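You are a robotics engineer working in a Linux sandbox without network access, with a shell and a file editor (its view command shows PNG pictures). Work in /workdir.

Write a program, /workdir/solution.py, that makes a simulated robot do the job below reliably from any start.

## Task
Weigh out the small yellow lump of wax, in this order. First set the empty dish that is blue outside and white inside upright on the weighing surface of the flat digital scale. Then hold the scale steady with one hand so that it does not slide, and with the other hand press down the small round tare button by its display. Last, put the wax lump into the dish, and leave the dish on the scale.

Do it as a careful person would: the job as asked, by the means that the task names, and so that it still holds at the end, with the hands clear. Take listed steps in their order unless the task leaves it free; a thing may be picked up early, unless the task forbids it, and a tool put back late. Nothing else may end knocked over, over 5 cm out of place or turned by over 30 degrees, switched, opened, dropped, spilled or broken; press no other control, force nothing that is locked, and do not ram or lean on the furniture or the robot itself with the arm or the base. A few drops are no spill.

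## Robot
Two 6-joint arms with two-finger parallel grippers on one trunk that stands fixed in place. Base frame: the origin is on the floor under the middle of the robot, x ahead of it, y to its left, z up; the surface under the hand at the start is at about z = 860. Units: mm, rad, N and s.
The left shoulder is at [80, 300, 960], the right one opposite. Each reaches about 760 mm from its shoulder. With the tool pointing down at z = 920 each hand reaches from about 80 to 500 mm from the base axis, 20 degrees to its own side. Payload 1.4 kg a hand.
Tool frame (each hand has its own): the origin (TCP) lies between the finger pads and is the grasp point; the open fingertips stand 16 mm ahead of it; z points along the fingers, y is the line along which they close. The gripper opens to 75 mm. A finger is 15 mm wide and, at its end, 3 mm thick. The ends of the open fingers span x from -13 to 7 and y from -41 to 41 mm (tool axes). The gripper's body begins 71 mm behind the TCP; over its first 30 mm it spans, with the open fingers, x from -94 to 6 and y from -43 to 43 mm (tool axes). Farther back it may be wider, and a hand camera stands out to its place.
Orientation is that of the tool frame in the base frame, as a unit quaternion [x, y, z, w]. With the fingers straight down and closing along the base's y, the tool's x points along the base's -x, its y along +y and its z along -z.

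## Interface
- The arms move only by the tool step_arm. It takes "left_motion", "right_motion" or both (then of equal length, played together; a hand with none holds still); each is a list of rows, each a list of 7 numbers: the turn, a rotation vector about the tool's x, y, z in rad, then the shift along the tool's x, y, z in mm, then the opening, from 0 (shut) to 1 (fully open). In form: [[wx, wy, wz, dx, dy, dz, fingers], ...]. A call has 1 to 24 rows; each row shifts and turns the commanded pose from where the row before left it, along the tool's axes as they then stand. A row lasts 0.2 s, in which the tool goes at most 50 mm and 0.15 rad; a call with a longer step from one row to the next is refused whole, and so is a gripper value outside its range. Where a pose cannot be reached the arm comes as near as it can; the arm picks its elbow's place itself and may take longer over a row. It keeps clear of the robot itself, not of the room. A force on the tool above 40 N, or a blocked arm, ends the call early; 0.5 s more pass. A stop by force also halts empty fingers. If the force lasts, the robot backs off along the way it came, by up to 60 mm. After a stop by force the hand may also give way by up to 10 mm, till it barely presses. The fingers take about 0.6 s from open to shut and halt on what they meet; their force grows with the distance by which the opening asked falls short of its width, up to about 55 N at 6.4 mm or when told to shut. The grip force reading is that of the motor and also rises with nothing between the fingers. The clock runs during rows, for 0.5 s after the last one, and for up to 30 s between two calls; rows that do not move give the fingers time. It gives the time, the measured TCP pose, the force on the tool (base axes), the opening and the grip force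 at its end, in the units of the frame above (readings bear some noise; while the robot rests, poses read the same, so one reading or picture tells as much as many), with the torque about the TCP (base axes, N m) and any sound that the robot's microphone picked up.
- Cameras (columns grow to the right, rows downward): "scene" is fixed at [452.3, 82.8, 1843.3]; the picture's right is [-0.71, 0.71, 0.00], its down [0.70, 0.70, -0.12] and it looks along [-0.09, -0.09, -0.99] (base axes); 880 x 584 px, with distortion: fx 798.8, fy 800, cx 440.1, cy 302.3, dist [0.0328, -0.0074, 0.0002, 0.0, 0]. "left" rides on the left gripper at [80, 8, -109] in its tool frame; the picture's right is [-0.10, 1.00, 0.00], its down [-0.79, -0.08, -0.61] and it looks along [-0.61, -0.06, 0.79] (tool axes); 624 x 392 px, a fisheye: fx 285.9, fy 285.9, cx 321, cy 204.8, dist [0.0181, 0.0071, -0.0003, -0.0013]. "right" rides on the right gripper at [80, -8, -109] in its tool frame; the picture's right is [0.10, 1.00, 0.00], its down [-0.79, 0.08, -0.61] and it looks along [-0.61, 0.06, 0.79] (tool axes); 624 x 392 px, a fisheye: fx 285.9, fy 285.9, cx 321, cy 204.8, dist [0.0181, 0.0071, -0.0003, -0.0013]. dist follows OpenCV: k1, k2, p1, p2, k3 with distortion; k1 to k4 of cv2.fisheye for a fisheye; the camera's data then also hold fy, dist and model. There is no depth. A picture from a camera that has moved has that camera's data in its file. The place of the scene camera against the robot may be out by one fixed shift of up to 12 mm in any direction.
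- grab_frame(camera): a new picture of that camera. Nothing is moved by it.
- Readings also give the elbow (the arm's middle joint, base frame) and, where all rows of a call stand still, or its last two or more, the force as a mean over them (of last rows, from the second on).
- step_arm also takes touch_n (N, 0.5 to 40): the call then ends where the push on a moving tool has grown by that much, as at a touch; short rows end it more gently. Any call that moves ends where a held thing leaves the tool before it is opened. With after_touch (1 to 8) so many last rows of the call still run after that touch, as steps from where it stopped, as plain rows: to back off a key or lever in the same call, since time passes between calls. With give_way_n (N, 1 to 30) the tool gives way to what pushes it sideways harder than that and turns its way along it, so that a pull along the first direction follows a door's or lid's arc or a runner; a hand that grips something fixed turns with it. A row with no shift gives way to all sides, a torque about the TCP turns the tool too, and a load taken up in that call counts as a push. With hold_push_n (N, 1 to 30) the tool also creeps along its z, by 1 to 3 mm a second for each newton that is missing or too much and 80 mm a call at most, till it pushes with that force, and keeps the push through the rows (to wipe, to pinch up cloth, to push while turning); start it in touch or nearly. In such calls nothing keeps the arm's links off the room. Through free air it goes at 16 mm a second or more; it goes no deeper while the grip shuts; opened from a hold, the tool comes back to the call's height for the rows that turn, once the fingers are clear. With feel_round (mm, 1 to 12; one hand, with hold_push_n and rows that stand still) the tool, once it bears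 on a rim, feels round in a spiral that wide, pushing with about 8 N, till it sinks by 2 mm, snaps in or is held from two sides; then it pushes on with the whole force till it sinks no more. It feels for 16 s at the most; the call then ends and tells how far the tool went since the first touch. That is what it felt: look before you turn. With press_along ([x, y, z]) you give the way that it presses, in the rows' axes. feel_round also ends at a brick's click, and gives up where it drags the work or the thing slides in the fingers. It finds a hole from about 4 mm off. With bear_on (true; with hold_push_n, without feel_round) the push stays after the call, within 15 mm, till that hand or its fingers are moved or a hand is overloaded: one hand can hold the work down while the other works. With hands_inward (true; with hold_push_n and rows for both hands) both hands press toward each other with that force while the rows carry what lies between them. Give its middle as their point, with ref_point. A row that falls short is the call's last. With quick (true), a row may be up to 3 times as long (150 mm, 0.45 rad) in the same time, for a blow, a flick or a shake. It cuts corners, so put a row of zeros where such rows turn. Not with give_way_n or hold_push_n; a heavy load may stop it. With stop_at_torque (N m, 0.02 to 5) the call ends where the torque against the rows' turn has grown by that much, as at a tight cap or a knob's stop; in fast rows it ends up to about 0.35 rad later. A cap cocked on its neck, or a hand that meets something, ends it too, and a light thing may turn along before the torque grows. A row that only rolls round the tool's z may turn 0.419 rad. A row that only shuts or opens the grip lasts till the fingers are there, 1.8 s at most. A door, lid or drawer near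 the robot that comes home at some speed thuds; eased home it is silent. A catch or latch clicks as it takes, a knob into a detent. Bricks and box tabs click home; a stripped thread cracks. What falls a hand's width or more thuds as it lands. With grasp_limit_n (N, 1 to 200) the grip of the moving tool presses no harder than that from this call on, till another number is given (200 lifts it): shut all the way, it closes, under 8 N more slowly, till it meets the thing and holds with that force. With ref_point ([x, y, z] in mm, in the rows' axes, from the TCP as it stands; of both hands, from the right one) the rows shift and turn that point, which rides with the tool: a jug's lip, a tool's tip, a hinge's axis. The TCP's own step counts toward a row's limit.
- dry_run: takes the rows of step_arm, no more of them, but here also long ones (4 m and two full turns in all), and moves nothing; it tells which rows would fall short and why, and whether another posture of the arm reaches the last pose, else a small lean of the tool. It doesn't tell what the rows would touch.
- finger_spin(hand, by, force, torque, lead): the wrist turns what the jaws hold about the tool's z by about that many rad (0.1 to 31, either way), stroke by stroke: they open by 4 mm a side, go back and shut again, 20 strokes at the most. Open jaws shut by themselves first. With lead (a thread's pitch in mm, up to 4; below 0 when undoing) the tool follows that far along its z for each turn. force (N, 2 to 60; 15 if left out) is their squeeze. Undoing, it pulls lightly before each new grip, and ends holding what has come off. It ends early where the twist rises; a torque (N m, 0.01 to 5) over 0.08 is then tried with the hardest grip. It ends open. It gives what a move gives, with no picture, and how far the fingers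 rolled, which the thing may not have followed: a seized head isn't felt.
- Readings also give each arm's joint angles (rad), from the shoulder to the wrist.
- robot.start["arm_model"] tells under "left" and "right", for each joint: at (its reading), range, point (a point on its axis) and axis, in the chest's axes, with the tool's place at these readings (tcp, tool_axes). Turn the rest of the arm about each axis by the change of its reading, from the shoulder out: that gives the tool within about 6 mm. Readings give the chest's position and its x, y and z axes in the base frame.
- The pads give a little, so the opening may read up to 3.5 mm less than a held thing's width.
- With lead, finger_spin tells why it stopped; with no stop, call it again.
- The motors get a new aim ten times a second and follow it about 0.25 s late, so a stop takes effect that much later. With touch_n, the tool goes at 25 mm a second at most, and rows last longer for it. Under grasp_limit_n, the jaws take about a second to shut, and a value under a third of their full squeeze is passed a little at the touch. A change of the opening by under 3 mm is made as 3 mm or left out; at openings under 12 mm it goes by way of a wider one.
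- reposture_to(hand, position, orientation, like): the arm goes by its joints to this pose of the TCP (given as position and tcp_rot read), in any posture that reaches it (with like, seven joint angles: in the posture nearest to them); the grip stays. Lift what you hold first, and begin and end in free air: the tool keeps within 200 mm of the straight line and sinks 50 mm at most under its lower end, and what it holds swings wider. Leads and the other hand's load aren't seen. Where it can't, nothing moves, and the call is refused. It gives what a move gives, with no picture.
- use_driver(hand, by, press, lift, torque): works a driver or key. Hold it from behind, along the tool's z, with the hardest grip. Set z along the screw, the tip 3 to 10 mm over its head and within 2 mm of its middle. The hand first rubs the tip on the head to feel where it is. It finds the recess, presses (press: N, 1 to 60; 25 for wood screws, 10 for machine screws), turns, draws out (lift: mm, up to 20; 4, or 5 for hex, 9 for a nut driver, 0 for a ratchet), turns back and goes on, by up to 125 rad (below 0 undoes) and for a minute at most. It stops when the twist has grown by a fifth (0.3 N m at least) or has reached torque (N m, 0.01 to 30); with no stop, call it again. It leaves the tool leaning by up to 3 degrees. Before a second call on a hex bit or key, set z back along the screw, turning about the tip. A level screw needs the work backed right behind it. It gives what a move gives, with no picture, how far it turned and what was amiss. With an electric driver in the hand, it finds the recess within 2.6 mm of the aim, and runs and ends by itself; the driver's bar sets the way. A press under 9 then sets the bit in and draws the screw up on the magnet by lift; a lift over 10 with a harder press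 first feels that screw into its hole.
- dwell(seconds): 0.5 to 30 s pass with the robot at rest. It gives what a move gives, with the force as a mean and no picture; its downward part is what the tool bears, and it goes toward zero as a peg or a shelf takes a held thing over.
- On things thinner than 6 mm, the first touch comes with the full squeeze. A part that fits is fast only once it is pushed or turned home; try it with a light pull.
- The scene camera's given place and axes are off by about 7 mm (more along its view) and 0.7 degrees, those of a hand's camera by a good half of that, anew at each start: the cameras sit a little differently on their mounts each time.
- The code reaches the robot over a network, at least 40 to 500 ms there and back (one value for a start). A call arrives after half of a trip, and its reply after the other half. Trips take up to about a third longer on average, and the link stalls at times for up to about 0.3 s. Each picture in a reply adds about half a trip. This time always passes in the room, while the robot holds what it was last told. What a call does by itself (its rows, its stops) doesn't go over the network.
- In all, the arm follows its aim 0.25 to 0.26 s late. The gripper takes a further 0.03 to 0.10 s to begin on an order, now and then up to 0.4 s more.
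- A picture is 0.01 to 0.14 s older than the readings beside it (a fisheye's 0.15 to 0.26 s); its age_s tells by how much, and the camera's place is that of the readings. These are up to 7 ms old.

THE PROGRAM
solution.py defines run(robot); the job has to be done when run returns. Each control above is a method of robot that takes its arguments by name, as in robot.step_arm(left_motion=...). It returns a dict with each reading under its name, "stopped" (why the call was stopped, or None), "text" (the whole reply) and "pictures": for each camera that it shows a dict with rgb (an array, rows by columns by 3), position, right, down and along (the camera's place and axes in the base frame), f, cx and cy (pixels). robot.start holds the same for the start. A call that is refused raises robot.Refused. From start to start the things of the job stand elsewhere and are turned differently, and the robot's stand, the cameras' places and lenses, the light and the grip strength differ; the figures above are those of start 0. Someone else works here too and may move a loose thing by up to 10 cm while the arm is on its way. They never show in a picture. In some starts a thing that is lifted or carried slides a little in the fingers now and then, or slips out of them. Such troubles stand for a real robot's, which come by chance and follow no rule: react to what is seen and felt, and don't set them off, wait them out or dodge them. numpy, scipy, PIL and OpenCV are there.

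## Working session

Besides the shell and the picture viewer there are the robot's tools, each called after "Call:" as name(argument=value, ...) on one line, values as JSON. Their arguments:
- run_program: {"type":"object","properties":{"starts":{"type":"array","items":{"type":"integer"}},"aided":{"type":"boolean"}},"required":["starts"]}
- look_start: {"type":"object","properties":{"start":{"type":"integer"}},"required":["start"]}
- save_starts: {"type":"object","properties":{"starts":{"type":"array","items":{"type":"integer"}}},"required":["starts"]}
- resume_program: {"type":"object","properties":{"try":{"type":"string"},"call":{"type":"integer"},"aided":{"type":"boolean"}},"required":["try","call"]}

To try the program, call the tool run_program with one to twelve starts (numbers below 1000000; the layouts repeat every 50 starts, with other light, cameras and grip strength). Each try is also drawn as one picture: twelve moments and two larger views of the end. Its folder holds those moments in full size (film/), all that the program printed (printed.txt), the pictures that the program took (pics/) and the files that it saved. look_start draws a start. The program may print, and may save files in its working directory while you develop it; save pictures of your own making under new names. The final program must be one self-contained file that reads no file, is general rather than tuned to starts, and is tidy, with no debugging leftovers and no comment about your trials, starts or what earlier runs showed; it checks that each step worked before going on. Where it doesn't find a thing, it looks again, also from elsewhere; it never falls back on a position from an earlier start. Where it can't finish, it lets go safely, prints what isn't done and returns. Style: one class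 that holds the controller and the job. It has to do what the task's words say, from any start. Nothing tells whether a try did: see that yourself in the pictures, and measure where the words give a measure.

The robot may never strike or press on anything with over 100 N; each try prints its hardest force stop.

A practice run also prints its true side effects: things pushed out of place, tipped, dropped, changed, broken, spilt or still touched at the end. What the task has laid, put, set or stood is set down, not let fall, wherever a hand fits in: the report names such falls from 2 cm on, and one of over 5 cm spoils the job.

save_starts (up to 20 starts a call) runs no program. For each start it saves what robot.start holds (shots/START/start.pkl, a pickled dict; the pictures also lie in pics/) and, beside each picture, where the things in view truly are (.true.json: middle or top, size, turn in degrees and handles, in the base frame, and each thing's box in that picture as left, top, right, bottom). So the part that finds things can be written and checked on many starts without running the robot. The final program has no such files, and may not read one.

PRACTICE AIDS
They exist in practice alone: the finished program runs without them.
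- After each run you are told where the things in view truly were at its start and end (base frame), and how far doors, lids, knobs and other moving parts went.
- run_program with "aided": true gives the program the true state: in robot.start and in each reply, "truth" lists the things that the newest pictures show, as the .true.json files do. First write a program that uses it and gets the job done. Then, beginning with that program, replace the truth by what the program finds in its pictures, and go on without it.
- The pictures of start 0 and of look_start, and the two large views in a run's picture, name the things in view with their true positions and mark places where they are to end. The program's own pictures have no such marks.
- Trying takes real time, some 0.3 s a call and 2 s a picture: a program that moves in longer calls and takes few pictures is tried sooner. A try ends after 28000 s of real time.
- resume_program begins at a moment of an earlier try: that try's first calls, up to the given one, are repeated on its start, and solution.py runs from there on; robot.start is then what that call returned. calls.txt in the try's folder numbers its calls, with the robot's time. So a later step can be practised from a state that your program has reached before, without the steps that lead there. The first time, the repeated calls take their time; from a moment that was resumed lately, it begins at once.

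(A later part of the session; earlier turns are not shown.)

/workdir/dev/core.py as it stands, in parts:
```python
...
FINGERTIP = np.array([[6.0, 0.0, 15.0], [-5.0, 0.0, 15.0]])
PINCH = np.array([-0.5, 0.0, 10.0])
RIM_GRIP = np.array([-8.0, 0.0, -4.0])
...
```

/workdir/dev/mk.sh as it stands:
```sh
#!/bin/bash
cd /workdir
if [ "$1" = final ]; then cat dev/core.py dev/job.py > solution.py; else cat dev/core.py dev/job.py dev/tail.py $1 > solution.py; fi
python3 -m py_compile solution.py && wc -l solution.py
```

```bash
cd /workdir; sed -n 520,1049p solution.py
```

```text
    face = cv2.GaussianBlur(sample(view.rgb.astype(np.float32).mean(2), pixels), (0, 0), 1)
    ink = np.sort(1 - face / np.maximum(ndimage.grey_closing(face, (31, 25)), 1), 0)[-10:].mean(0)
    width = np.ptp(x[0, ink >= 0.5 * ink.max()])
    return width if ink.max() > 0.15 and width > ZERO_WIDTH[0] else None


# ---------------------------------------------------------------- the robot

class Weigher:
    """Moves both arms and does the job. A step that goes wrong raises RuntimeError and is tried anew."""

    def __init__(self, robot):
        self.robot = robot
        self.reading = robot.start
        self.arms = {hand: read_arm(robot.start, hand) for hand in HANDS}
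        self.opening = dict.fromkeys(HANDS, 1.0)
        self.lag = {hand: np.zeros(6) for hand in HANDS}
        self.softness = dict.fromkeys(HANDS, 0.0)
        self.shift = dict.fromkeys(HANDS)
        self.load = dict.fromkeys(HANDS)
        self.scale = self.dish = self.wax = self.display = None
        self.mishaps = []
        self.pressed = False
        self.press_force = 5
        self.leeway = 22.0
        for hand in HANDS:
            self.hand_view(hand, robot.start["pictures"][hand])

    # Readings and moves

    def pose(self, hand):
        return (np.array(self.reading[f"{hand}_position"], float),
                Rotation.from_quat(self.reading[f"{hand}_tcp_rot"]).as_matrix())

    def joints(self, hand):
        return np.array(self.reading[f"{hand}_joint angles"])[self.arms[hand].used]

    def gap(self, hand):
        return self.reading[f"{hand}_finger_gap"]

    def fingertip(self, hand):
        tcp, axes = self.pose(hand)
        return tcp + axes @ FINGERTIP[0]

    def reach(self, hand, place):
        return apart(place, self.arms[hand].pivots[0])

    def sag(self, hand, place):
        """How much lower than read the fingertips truly are at a place, judged by their touch on the scale."""
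        return self.softness[hand] * self.reach(hand, place) ** 2

    def play(self, hand, rows, **settings):
        """Play the rows; gives False if they were cut short because a held thing settled in the fingers."""
        rows = [[*map(float, row), self.opening[hand]] for row in rows]
        for first in range(0, len(rows), 24):
            self.reading = self.robot.step_arm(**{f"{hand}_motion": rows[first:first + 24]}, **settings)
            stop = self.reading["stopped"]
            if stop and "held thing" in stop and self.gap(hand) > 1:
                return False
            if stop:
                raise RuntimeError(f"the {hand} hand was stopped ({stop})")
        return True

    def grip(self, hand, gap, **settings):
        self.opening[hand] = min(gap / 75, 1.0)
        self.play(hand, np.zeros((4, 6)), **settings)

    def trail(self, hand, change, tcp):
        """Note how the joints trail their command after turning by that much; the shoulder does so more far out."""
        most = BACKLASH * [1, self.reach(hand, tcp) / 500, 1, 1, 1, 1]
        self.lag[hand] = np.clip(self.lag[hand] + 6 * change, -most, most)
        return self.lag[hand]

    def way(self, hand, tcp, axes, shares):
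        """Poses along the straight line to a pose, with the tool turning as its joints can turn it."""
        arm = self.arms[hand]
        here, turned = self.pose(hand)
        first, last = inverse(arm, np.array([here, tcp]), np.array([turned, axes]), lever=40.0)[0]
        return here + np.outer(shares, tcp - here), forward(arm, first + np.outer(shares, last - first))[1]

    def rows_to(self, hand, tcp, axes, pace):
        """Rows for a straight, eased move, kept within the arm's reach and led by the joints' backlash."""
        arm = self.arms[hand]
        here, turned = self.pose(hand)
        _, frames = self.way(hand, tcp, axes, np.linspace(0, 1, 9))
        twist = length(turn_of(frames[:-1].transpose(0, 2, 1) @ frames[1:])).sum()
        count = int(max(length(tcp - here) / pace, twist / 0.1) * 1.4) + 2
        line, frames = self.way(hand, tcp, axes, (1 - np.cos(np.linspace(0, np.pi, count + 1))) / 2)
        joints, _ = inverse(arm, line, frames, lever=40.0)
        if length(forward(arm, joints)[0] - line).max() > 12:
            raise RuntimeError(f"the way leads out of the {hand} arm's reach")
        lag = self.lag[hand]
        leads = [self.trail(hand, change, place) - lag for change, place in zip(np.diff(joints, axis=0), line[1:])]
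        places, frames = forward(arm, joints[1:] + leads)[:2]
        back = np.concatenate([[turned], frames[:-1]]).transpose(0, 2, 1)
        turns = turn_of(back @ frames)
        shifts = (back @ np.diff(places, axis=0, prepend=[here])[..., None])[..., 0]
        turns *= 0.14 / np.maximum(length(turns), 0.14)[:, None]
        shifts *= 48 / np.maximum(length(shifts), 48)[:, None]
        return np.vstack([np.c_[turns, shifts], np.zeros(6)])

    def move(self, hand, tcp, axes=None, within=12.0, pace=30.0):
        """Go to a pose, and make up for the soft joints until the readings are near it."""
        axes = self.pose(hand)[1] if axes is None else axes
        for _ in range(4):
            self.play(hand, self.rows_to(hand, tcp, axes, pace))
            here = self.pose(hand)[0]
            if apart(here, tcp) < within and abs(here[2] - tcp[2]) < max(within, 6):
                return
        if length(here - tcp) > within + 12:
            raise RuntimeError(f"the {hand} hand does not get to its place")

    def rise(self, hand, height, within=6.0):
        self.move(hand, self.pose(hand)[0] + height * UP, within=within, pace=15.0)

    def bear_down(self, hand, force, expected, way=-UP, **settings):
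        """Sink onto what lies about the expected distance along the way, and push on it."""
        (start, axes), joints = self.pose(hand), self.joints(hand)
        rows, along = np.zeros((10 + int(expected / 3), 6)), [float(part) for part in way @ axes]
        for _ in range(2):
            if self.play(hand, rows, hold_push_n=force, press_along=along, **settings):
                break
        self.trail(hand, self.joints(hand) - joints, start)
        if (self.pose(hand)[0] - start) @ way > expected + 22:
            raise RuntimeError(f"the {hand} hand found nothing under it")

    def park(self, hand):
        """Lift the hand clear and take it to its side of the table, out of the scene camera's way."""
        tcp, axes = self.pose(hand)
        side = np.array([300.0, 520.0 * HANDS[hand], TABLE_Z + 105])
        if apart(tcp, side) > 30:
            if tcp[2] < TABLE_Z + 85:
                self.move(hand, tcp + (TABLE_Z + 95 - tcp[2]) * (UP + axes[:, 2] / axes[2, 2]) / 2)
            self.move(hand, side, tool_axes(40 * HANDS[hand], 12, 0, 0))

    # Choosing postures

    def heading(self, hand, spot):
        x, y, _ = spot - self.arms[hand].pivots[0]
        return np.degrees(np.arctan2(y, x))

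    def room(self, balls, radii):
        """Free space round each ball: to the table, and to the scale and the dish."""
        z = balls[..., 2]
        things = np.full(z.shape, np.inf)
        if self.scale:
            things = np.hypot(beyond_scale(self.scale, balls), np.maximum(z - TABLE_Z - SCALE_HEIGHT, 0))
        if self.dish:
            over = np.maximum(z - self.dish.at[2], 0)
            things = np.minimum(things, np.hypot(np.maximum(apart(balls, self.dish.at) - DISH_RADIUS, 0), over))
        return z - TABLE_Z - radii, things - radii

    def postures(self, hand, tcp, axes, gap=0.0, cost=0.0, free_fingers=False):
        """Rate poses: within reach with some to spare, upright, with a steep view and room for the hand."""
        arm = self.arms[hand]
        joints, miss = inverse(arm, tcp, axes)
        _, spare = inverse(arm, tcp + 15 * UP + 8 * unit((tcp - arm.pivots[0]) * [1, 1, 0]), axes)
        balls, radii = arm_balls(arm, joints, gap)
        table, things = self.room(balls, radii)
        fingers = 2 * len(FINGER_BALLS)
        room = np.c_[table[:, fingers:], things[:, 0 if free_fingers else fingers:]].min(1)
        sight = np.degrees(np.arccos(np.clip(axes[:, 2] @ unit(BODY_BALLS[-1, :3] - FINGERTIP[0]), -1, 1)))
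        cost = (cost + 20 * miss + 4 * spare + 4 * np.abs(joints - self.joints(hand))[:, 4:].sum(1)
                + np.maximum(np.degrees(slant(axes)) - 15, 0) + 0.6 * np.maximum(sight - 30, 0)
                + 3 * np.maximum(22 - room, 0) + np.minimum(room, 0) ** 2)
        for place, turned in self.mishaps:  # What keeps failing in one posture is tried in another.
            cost += 10 * (apart(tcp, place) < 120) * np.maximum(0.8 - length(turn_of(axes @ turned.T)), 0)
        return [SimpleNamespace(tcp=tcp[i], axes=axes[i], balls=balls[i], radii=radii, cost=cost[i])
                for i in np.argsort(cost)]

    def rim_posture(self, hand, rim, slack=(0,)):
        """One finger inside the dish's near wall and one outside; the dish may stand nearer by the slack."""
        swing, tilt, nearer = options(range(-30, 31, 10), np.arange(WALL_SLOPE, 59, 2), slack)
        heading = self.heading(hand, rim) + swing
        ahead = turn(np.outer(np.radians(heading), UP))[:, :, 0]
        axes = tool_axes(heading, tilt, 0, 90 * HANDS[hand])
        tcp = rim - ahead * (DISH_RADIUS + nearer[:, None]) - axes @ RIM_GRIP
        return self.postures(hand, tcp, axes, 42, 0.3 * nearer + 0.1 * abs(swing))[0]

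    def pinch_posture(self, hand, ground, gap, in_dish=False):
        """Both fingertips on the ground, on either side of a place. Tilted ahead, less of the pads comes low."""
        swing, tilt = options(range(-120, 121, 10), range(0 if in_dish else -24, 47, 3))
        axes = tool_axes(self.heading(hand, ground) + swing, tilt, 0, 0)
        tcp = ground - (axes @ PINCH) * [1, 1, 0] - np.outer((axes[:, 2] @ FINGERTIP.T).min(1), UP)
        return self.postures(hand, tcp, axes, gap, 0.3 * np.maximum(tilt, 0), free_fingers=not in_dish)[0]

    def poke_postures(self, hand, spot, short=0.0):
        """The shut fingers' lowest edge on a place, or pointing at it from so far short of it."""
        tilt, lean, roll = options(range(10, 46, 5), range(-30, 31, 10), range(-90, 91, 30))
        axes = tool_axes(self.heading(hand, spot), tilt, lean, roll)
        return self.postures(hand, spot - lowest_edge(axes) - short * axes[:, :, 2], axes)

    def two_hand_postures(self, holder, presser):
        """Postures for holding the scale and pressing its button that keep the hands well apart."""
        holds = self.poke_postures(holder, spot_on(self.scale, HOLD))[:120]
        presses = self.poke_postures(presser, spot_on(self.scale, BUTTON))[:120]
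        others = np.array([[press.balls + rise * UP for rise in (0, 30, 60)] for press in presses])
        pairs = []
        for hold in holds:
            between = length(others[..., None, :] - hold.balls) - hold.radii - hold.radii[:, None]
            crowding = 4 * np.maximum(40 - between.min((1, 2, 3)), 0)
            costs = 0.7 * hold.cost + crowding + [press.cost for press in presses]
            pairs.append((costs.min(), hold, presses[costs.argmin()]))
        return min(pairs, key=lambda pair: pair[0])[1:]

    # Looking

    def hand_view(self, hand, picture):
        view = make_view(picture)
        tcp, axes = self.pose(hand)
        if self.shift[hand] is None and self.gap(hand) > 35:
            self.shift[hand] = camera_shift(view, tcp, axes, self.gap(hand))
        if self.shift[hand] is not None:
            view.at += axes @ self.shift[hand]
        hide_fingers(view, tcp, axes, self.gap(hand))
        view.tip = self.fingertip(hand)
        return view

    def look(self, camera):
        picture = self.robot.grab_frame(camera=camera)["pictures"][camera]
        view = self.hand_view(camera, picture) if camera in HANDS else make_view(picture)
        for hand in HANDS.keys() - {camera}:
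            balls, radii = arm_balls(self.arms[hand], self.joints(hand)[None], self.gap(hand))
            for ball, radius in zip(balls[0], radii):
                if (ball - view.at) @ view.axes[:, 2] > 0:
                    size = radius * view.focal[0] / max(length(ball - view.at), radius)
                    cv2.circle(view.free, tuple(int(p) for p in project(view, ball)), int(size), 0, -1)
        return view

    def peek(self, x, y):
        """Point the nearer hand at a place from well above it, for a picture."""
        hand = "left" if y > 0 else "right"
        posture = self.poke_postures(hand, np.array([x, y, TABLE_Z + 20]), short=140.0)[0]
        self.grip(hand, 75)
        self.move(hand, posture.tcp, posture.axes)
        view = self.look(hand)
        self.park(hand)
        return view

    def views(self):
        """The scene camera's view, then the hands' views: first of the scale's parts, then of all the table."""
        yield self.look("scene")
        lookouts, parts = list(LOOKOUTS), [PAN, DISPLAY]
        while lookouts:
            yield self.peek(*(spot_on(self.scale, parts.pop(0))[:2] if self.scale and parts else lookouts.pop(0)))

    def see_wax(self, view):
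        wax = find_wax(view, TABLE_Z + 20, self.scale.at if self.scale else np.array([550.0, -100.0, TABLE_Z]), 420)
        if wax:
            wax.in_dish = self.dish and apart(at_height(view, wax.at, self.dish.at[2]), self.dish.at) < DISH_RADIUS - 4
            wax.ground = (self.dish.at[2] - DISH_DEPTH if wax.in_dish
                          else support(view, self.scale, wax.at, WAX_HEIGHT / 2))
            wax.at = at_height(view, wax.at, wax.ground + WAX_HEIGHT / 2)
        return wax

    def survey(self, *wanted):
        """Find everything afresh, looking from more places until the wanted things have been seen."""
        self.scale = self.dish = self.wax = self.display = None
        for view in self.views():
            scale = find(view, SCALE, self.scale)
            if scale:
                self.scale, self.display = settled(view, SCALE, scale), text_width(view, scale) or self.display
            dish = find(view, DISH, self.dish, self.scale)
            if dish:
                self.dish = settled(view, DISH, dish, self.scale)
            self.wax = self.see_wax(view) or self.wax
            missing = [name for name in wanted if getattr(self, name) is None]
            if not missing:
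                return
        raise RuntimeError(f"cannot see the {' or the '.join(missing)}")

    def locate(self, view, kind, guess):
        thing = find(view, kind, guess, self.scale if kind is DISH else None)
        if thing is None or apart(thing.at, guess.at) > 140:
            raise RuntimeError(f"the hand cannot see the {'scale' if kind is SCALE else 'dish'}")
        return thing

    def sight_wax(self, view, near, whole=True):
        """The lump near a place, if it shows. Seen flat on the mirroring glass, the scale tells how far off it is."""
        on_scale = self.wax.ground > TABLE_Z
        scale = on_scale and find(view, SCALE, self.scale)
        if scale:
            view, near = scale.view, spot_on(scale, np.r_[local_to(self.scale, self.wax.at)[:2], WAX_HEIGHT / 2])
        wax = find_wax(view, near[2], near, 160 if whole else 30, whole)
        if wax and on_scale and seen_flat(view, near):
            ahead = unit((wax.at - view.at) * [1, 1, 0])
            wax.at += ahead * ((near - wax.at) @ ahead)
        return wax

    def locate_wax(self, view, guess):
        wax = self.sight_wax(view, guess.at) or self.sight_wax(view, guess.at, whole=False)
        if wax is None:
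            raise RuntimeError("the hand cannot see the wax")
        return wax

    def locate_scale_with_dish(self, view, guess):
        scale = self.locate(view, SCALE, guess)
        expected = spot_on(scale, local_to(self.scale, self.dish.at))
        dish = find(view, DISH, SimpleNamespace(at=expected, yaw=0.0), scale)
        clear = dish and dish.share > 0.75 and apart(dish.at, expected) < 130
        if (clear and not on_pan(dish, scale, within=46.0)) or apart(scale.at, self.scale.at) > 55:
            raise RuntimeError("the scale or the dish was moved")
        return scale

    def close_in(self, hand, thing, plan, locate):
        """Hover over a thing and look, then again from lower down; gives the posture for where it is."""
        def hover(height):
            back = posture.axes[:, 2] / posture.axes[2, 2]
            self.move(hand, posture.tcp + height * back, posture.axes, within=8.0)
            found = locate(self.look(hand), thing)
            return found, found.at - thing.at

        posture = plan(thing)
        for _ in range(3):
            thing, change = hover(70)
            steady = length(change[:2]) < 35
            if steady:  # Then the change is the scene camera's error, which all things share.
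                for known in filter(None, (self.scale, self.dish, self.wax)):
                    known.at = known.at + change * [1, 1, 0]
            before, posture = posture, plan(thing)
            if steady and length(turn_of(posture.axes.T @ before.axes)) < 0.6:
                thing, change = hover(30)
                posture.tcp = posture.tcp + change
                if length(change[:2]) < 25:
                    return thing, posture
                break
        raise RuntimeError("a thing was moved as the hand came near")

    # Handling

    def take(self, hand, name, force, widths):
        self.grip(hand, 0, grasp_limit_n=force)
        if not widths[0] < self.gap(hand) < widths[1]:
            self.grip(hand, self.gap(hand) + 20)
            raise RuntimeError(f"the {hand} hand missed the {name}")
        tcp, axes = self.pose(hand)
        self.load[hand] = SimpleNamespace(name=name, thinnest=widths[0], tcp=tcp, axes=axes)

    def holds(self, hand):
        return self.load[hand] and self.gap(hand) > self.load[hand].thinnest

    def carry(self, hand, tcp, axes=None, within=8.0):
        """Go in short stages, which keeps a low load at its height, and make sure that it is still there."""
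        here, turned = self.pose(hand)
        shares = np.linspace(0, 1, int(apart(here, tcp) / 70) + 2)[1:]
        for share, place, frame in zip(shares, *self.way(hand, tcp, turned if axes is None else axes, shares)):
            self.move(hand, place, frame, within if share == 1 else 8.0, pace=16.0)
            if not self.holds(hand):
                raise RuntimeError(f"the {self.load[hand].name} slipped out of the {hand} hand")

    def set_down(self, hand, drop):
        self.bear_down(hand, 1, drop)
        self.grip(hand, self.gap(hand) + 15)
        self.load[hand] = None

    def withdraw(self):
        """Put back whatever is still held, and take both hands away."""
        for hand in sorted(HANDS, key=lambda hand: -self.pose(hand)[0][2]):
            if self.holds(hand):
                self.grip(hand, 0)
            if self.holds(hand):
                origin = self.load[hand]
                self.carry(hand, np.r_[origin.tcp[:2], self.pose(hand)[0][2]], origin.axes)
                self.carry(hand, origin.tcp + 15 * UP)
                self.set_down(hand, 15)
            self.load[hand] = None
            self.park(hand)

    def let_go(self):
        """Lower whatever could not be put back straight down, and release it there."""
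        for hand in filter(self.holds, HANDS):
            with suppress(RuntimeError, self.robot.Refused):
                self.set_down(hand, self.pose(hand)[0][2] - TABLE_Z)
                self.park(hand)

    # The job

    def take_dish(self, hand):
        """Slide the fingers over the dish's wall till the outer one meets the ground, check, and shut them."""
        self.grip(hand, 42)
        dish, posture = self.close_in(hand, self.dish, lambda dish: self.rim_posture(hand, dish.at),
                                      lambda view, dish: self.locate(view, DISH, dish))
        along = posture.axes[:, 2]
        self.move(hand, posture.tcp - 22 * along, posture.axes, within=3.0)
        self.bear_down(hand, 1, 26, way=along)
        rim = self.locate(self.look(hand), DISH, dish).at - DISH_RADIUS * unit(along * [1, 1, 0])
        tcp, axes = self.pose(hand)
        if np.abs((rim - tcp) @ axes - RIM_GRIP).max() > 16:
            raise RuntimeError("the dish's wall is not between the fingers")
        self.take(hand, "dish", 12, (1, 20))

    def place_dish(self):
        def onto_pan(hand, scale):
            return self.rim_posture(hand, spot_on(scale, PAN) + DISH_HEIGHT * UP, slack=(0, 8, 16))

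        hand = min(HANDS, key=lambda hand: self.rim_posture(hand, self.dish.at).cost + onto_pan(hand, self.scale).cost)
        self.take_dish(hand)

        (tcp, axes), scale = self.pose(hand), self.scale
        dip = DISH_RADIUS * max(slant(axes) - slant(onto_pan(hand, scale).axes), 0)
        tcp = tcp + (TABLE_Z + SCALE_HEIGHT + DISH_HEIGHT + 20 + dip - self.dish.at[2]) * UP
        self.carry(hand, tcp, within=4.0)
        for _ in range(4):
            posture = onto_pan(hand, scale)
            self.carry(hand, np.r_[posture.tcp[:2], tcp[2]], posture.axes)
            before, scale = scale, self.locate(self.look(hand), SCALE, scale)
            if apart(scale.at, before.at) < 8:
                self.leeway = min(self.leeway + 6, 38)
                return self.set_down(hand, 20 + dip)
        raise RuntimeError("the dish does not come over the weighing surface")

    def poke(self, hand, axes, point, scale, force, **settings):
        """Push the shut fingers on a point of the scale; gives the scale as this hand saw it."""
        def plan(scale):
            return SimpleNamespace(tcp=spot_on(scale, point) - lowest_edge(axes), axes=axes)

        self.grip(hand, 0, grasp_limit_n=25)
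        scale, _ = self.close_in(hand, scale, plan, self.locate_scale_with_dish)
        self.move(hand, plan(scale).tcp + 12 * UP, axes, within=2.5, pace=10.0)
        self.bear_down(hand, force, 12, **settings)
        tcp, axes = self.pose(hand)
        sag = np.clip(tip_height(tcp, axes) - TABLE_Z - SCALE_HEIGHT, -6, 13)
        self.softness[hand] = sag / max(self.reach(hand, tcp), 400) ** 2
        return scale

    def tare(self):
        holder, presser = HANDS if spot_on(self.scale, HOLD)[1] > spot_on(self.scale, BUTTON)[1] else reversed(HANDS)
        hold, press = self.two_hand_postures(holder, presser)
        scale = self.poke(holder, hold.axes, HOLD, self.scale, 6, bear_on=True)
        scale.at[2] = self.scale.at[2]
        self.poke(presser, press.axes, BUTTON, scale, self.press_force)
        self.pressed = True
        self.press_force = min(self.press_force + 2, 11)
        self.rise(presser, 30)
        self.robot.dwell(seconds=1.0)

    def take_wax(self, hand):
        """Set the fingertips down round the lump, check from there that it lies between the pads, and pinch it."""
        def plan(wax):
            return self.pinch_posture(hand, wax.at - WAX_HEIGHT / 2 * UP, 40)

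        self.grip(hand, 40)
        expected = SimpleNamespace(at=self.wax.at + self.sag(hand, self.wax.at) * UP)
        wax, posture = self.close_in(hand, expected, plan, self.locate_wax)
        over = posture.tcp + 16 * UP
        for allowed in (2.5, 2.5, 3.0, 3.5, 4.0):
            self.move(hand, over, posture.axes, within=2.5, pace=10.0)
            over = self.pose(hand)[0]
            self.bear_down(hand, 1, 16)
            self.grip(hand, 27)
            tcp, axes = self.pose(hand)
            wax = self.sight_wax(self.look(hand), np.r_[wax.at[:2], tip_height(tcp, axes)]) or wax
            off = (wax.at - tcp - axes @ PINCH) * [1, 1, 0]
            if abs(np.cross(off, axes[:, 1])[2]) < allowed and abs(off @ axes[:, 1]) < 5:
                self.take(hand, "wax", 8, (5, 24))
                self.carry(hand, tcp + 12 * UP)
                return self.grip(hand, 0)
            if length(off) > 30:
                break
            over = np.r_[(over + off)[:2], tcp[2] + 14]
            self.grip(hand, 40)
            self.rise(hand, 14)
        raise RuntimeError("the wax is not between the fingers")

    def place_wax(self):
        def into_dish(hand):
            return self.pinch_posture(hand, self.dish.at - DISH_DEPTH * UP, 20, in_dish=True)

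        hand = min(HANDS, key=lambda hand: self.pinch_posture(hand, self.wax.at, 40).cost + into_dish(hand).cost)
        self.take_wax(hand)

        origin = self.load[hand]
        sinks = self.sag(hand, self.dish.at) - (tip_height(origin.tcp, origin.axes) - self.wax.ground)
        tcp = origin.tcp + (TABLE_Z + SCALE_HEIGHT + 18 - self.wax.ground) * UP
        self.carry(hand, tcp, within=4.0)
        posture = into_dish(hand)
        way = (posture.tcp - tcp) * [1, 1, 0]
        tcp = tcp + unit(way) * max(length(way) - 85, 0) + max(sinks, 0) * UP
        self.carry(hand, tcp, posture.axes)
        self.carry(hand, tcp + DISH_HEIGHT * UP, posture.axes, within=6.0)
        dish, over = self.dish, np.r_[posture.tcp[:2], tcp[2] + DISH_HEIGHT]
        for _ in range(4):
            self.carry(hand, over, posture.axes, within=6.0)
            view = self.look(hand)
            before, dish = dish, self.locate(view, DISH, dish)
            scale = find(view, SCALE, self.scale)
            if scale and not on_pan(dish, scale, within=46.0):
                raise RuntimeError("the dish was moved")
            posture.tcp = posture.tcp + dish.at - before.at
            if apart(dish.at, before.at) < 10:
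                self.carry(hand, posture.tcp + 13 * UP, posture.axes, within=4.0)
                return self.set_down(hand, 13)
            over = posture.tcp + (DISH_DEPTH + 16) * UP
        raise RuntimeError("the wax does not come over the dish")

    def steps_done(self):
        """How many of the steps hold, as the cameras show it now."""
        self.survey("scale", "dish", *(("display", "wax") if self.pressed else ()))
        filled = self.pressed and self.wax.in_dish
        if not on_pan(self.dish, self.scale, within=48.0 if filled else 38.0 if self.pressed else self.leeway):
            self.pressed = filled
            return 0
        if filled:
            return 3
        return 2 if self.pressed and self.display < ZERO_WIDTH[1] else 1

    def run(self):
        done, troubles = 0, 0
        for rounds_left in reversed(range(22)):
            try:
                self.withdraw()
                for hand in HANDS:
                    if self.shift[hand] is None:
                        self.peek(560, 250 * HANDS[hand])
                done = self.steps_done()
                if done == len(STEPS) or troubles > 9 or not rounds_left:
                    break
                (self.place_dish, self.tare, self.place_wax)[done]()
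            except (RuntimeError, self.robot.Refused) as trouble:
                print(f"Trouble: {trouble}.")
                self.mishaps += map(self.pose, HANDS)
                troubles += 1
                if troubles > 12:
                    break
        self.let_go()
        print("Not done: " + "; ".join(STEPS[done:]) + "." if STEPS[done:] else "The wax is weighed out.")


def run(robot):
    Weigher(robot).run()
```

```bash
cd /workdir; sed -i 's/^PINCH = np.array(\[-0.5, 0.0, 10.0\])/PINCH = np.array([-1.7, 0.0, 10.0])/' dev/core.py; dev/mk.sh final; diff solution.py dev/final_v2.py; awk 'length>120' solution.py | wc -l; cp solution.py dev/final_v3.py; md5sum solution.py; ls; cat dev/chk.py
```

```text
1049 solution.py
45c45
< PINCH = np.array([-1.7, 0.0, 10.0])
---
> PINCH = np.array([-0.5, 0.0, 10.0])
0
7ba8b73aa985463c9576e1736373297c  solution.py
__pycache__
dev
pics
runs
shots
solution.py
start0
viz
import sys,glob,re,os,cv2,numpy as np
rows=[]
runs=sorted(glob.glob('runs/'+sys.argv[1]+'*'))[int(sys.argv[2]):int(sys.argv[3])]
for run in runs:
    calls=[l.split() for l in open(run+'/calls.txt')]
    k=[i for i,c in enumerate(calls) if c[3]=='dwell'][-1]
    n=sum(c[3]=='grab_frame' for c in calls[:k])
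    pics=[p for p in sorted(glob.glob(run+'/pics/*.png')) if not os.path.basename(p).startswith('000')]
    scenes=[p for p in pics if 'scene' in p]
    before=[p for p in pics[:n] if 'scene' in p][-1]
    after=[p for p in pics[n:] if 'scene' in p][0]
    t=float(calls[k][1])
    film=min(glob.glob(run+'/film/*.png'),key=lambda p:abs(int(re.search(r'_(\d+)s',p)[1])-(t-4)))
    ims=[]
    for p in (before,pics[n-1],film,scenes[-1]):
        im=cv2.resize(cv2.imread(p),(480,310),interpolation=cv2.INTER_AREA)
        cv2.putText(im,run.split('_')[-1]+' '+os.path.basename(p)+(' press %.0f'%(t-4) if p==film else ''),(4,16),0,0.5,(0,0,255),2)
        ims.append(im)
    rows.append(np.hstack(ims))
cv2.imwrite('viz/'+sys.argv[4],np.vstack(rows))
```

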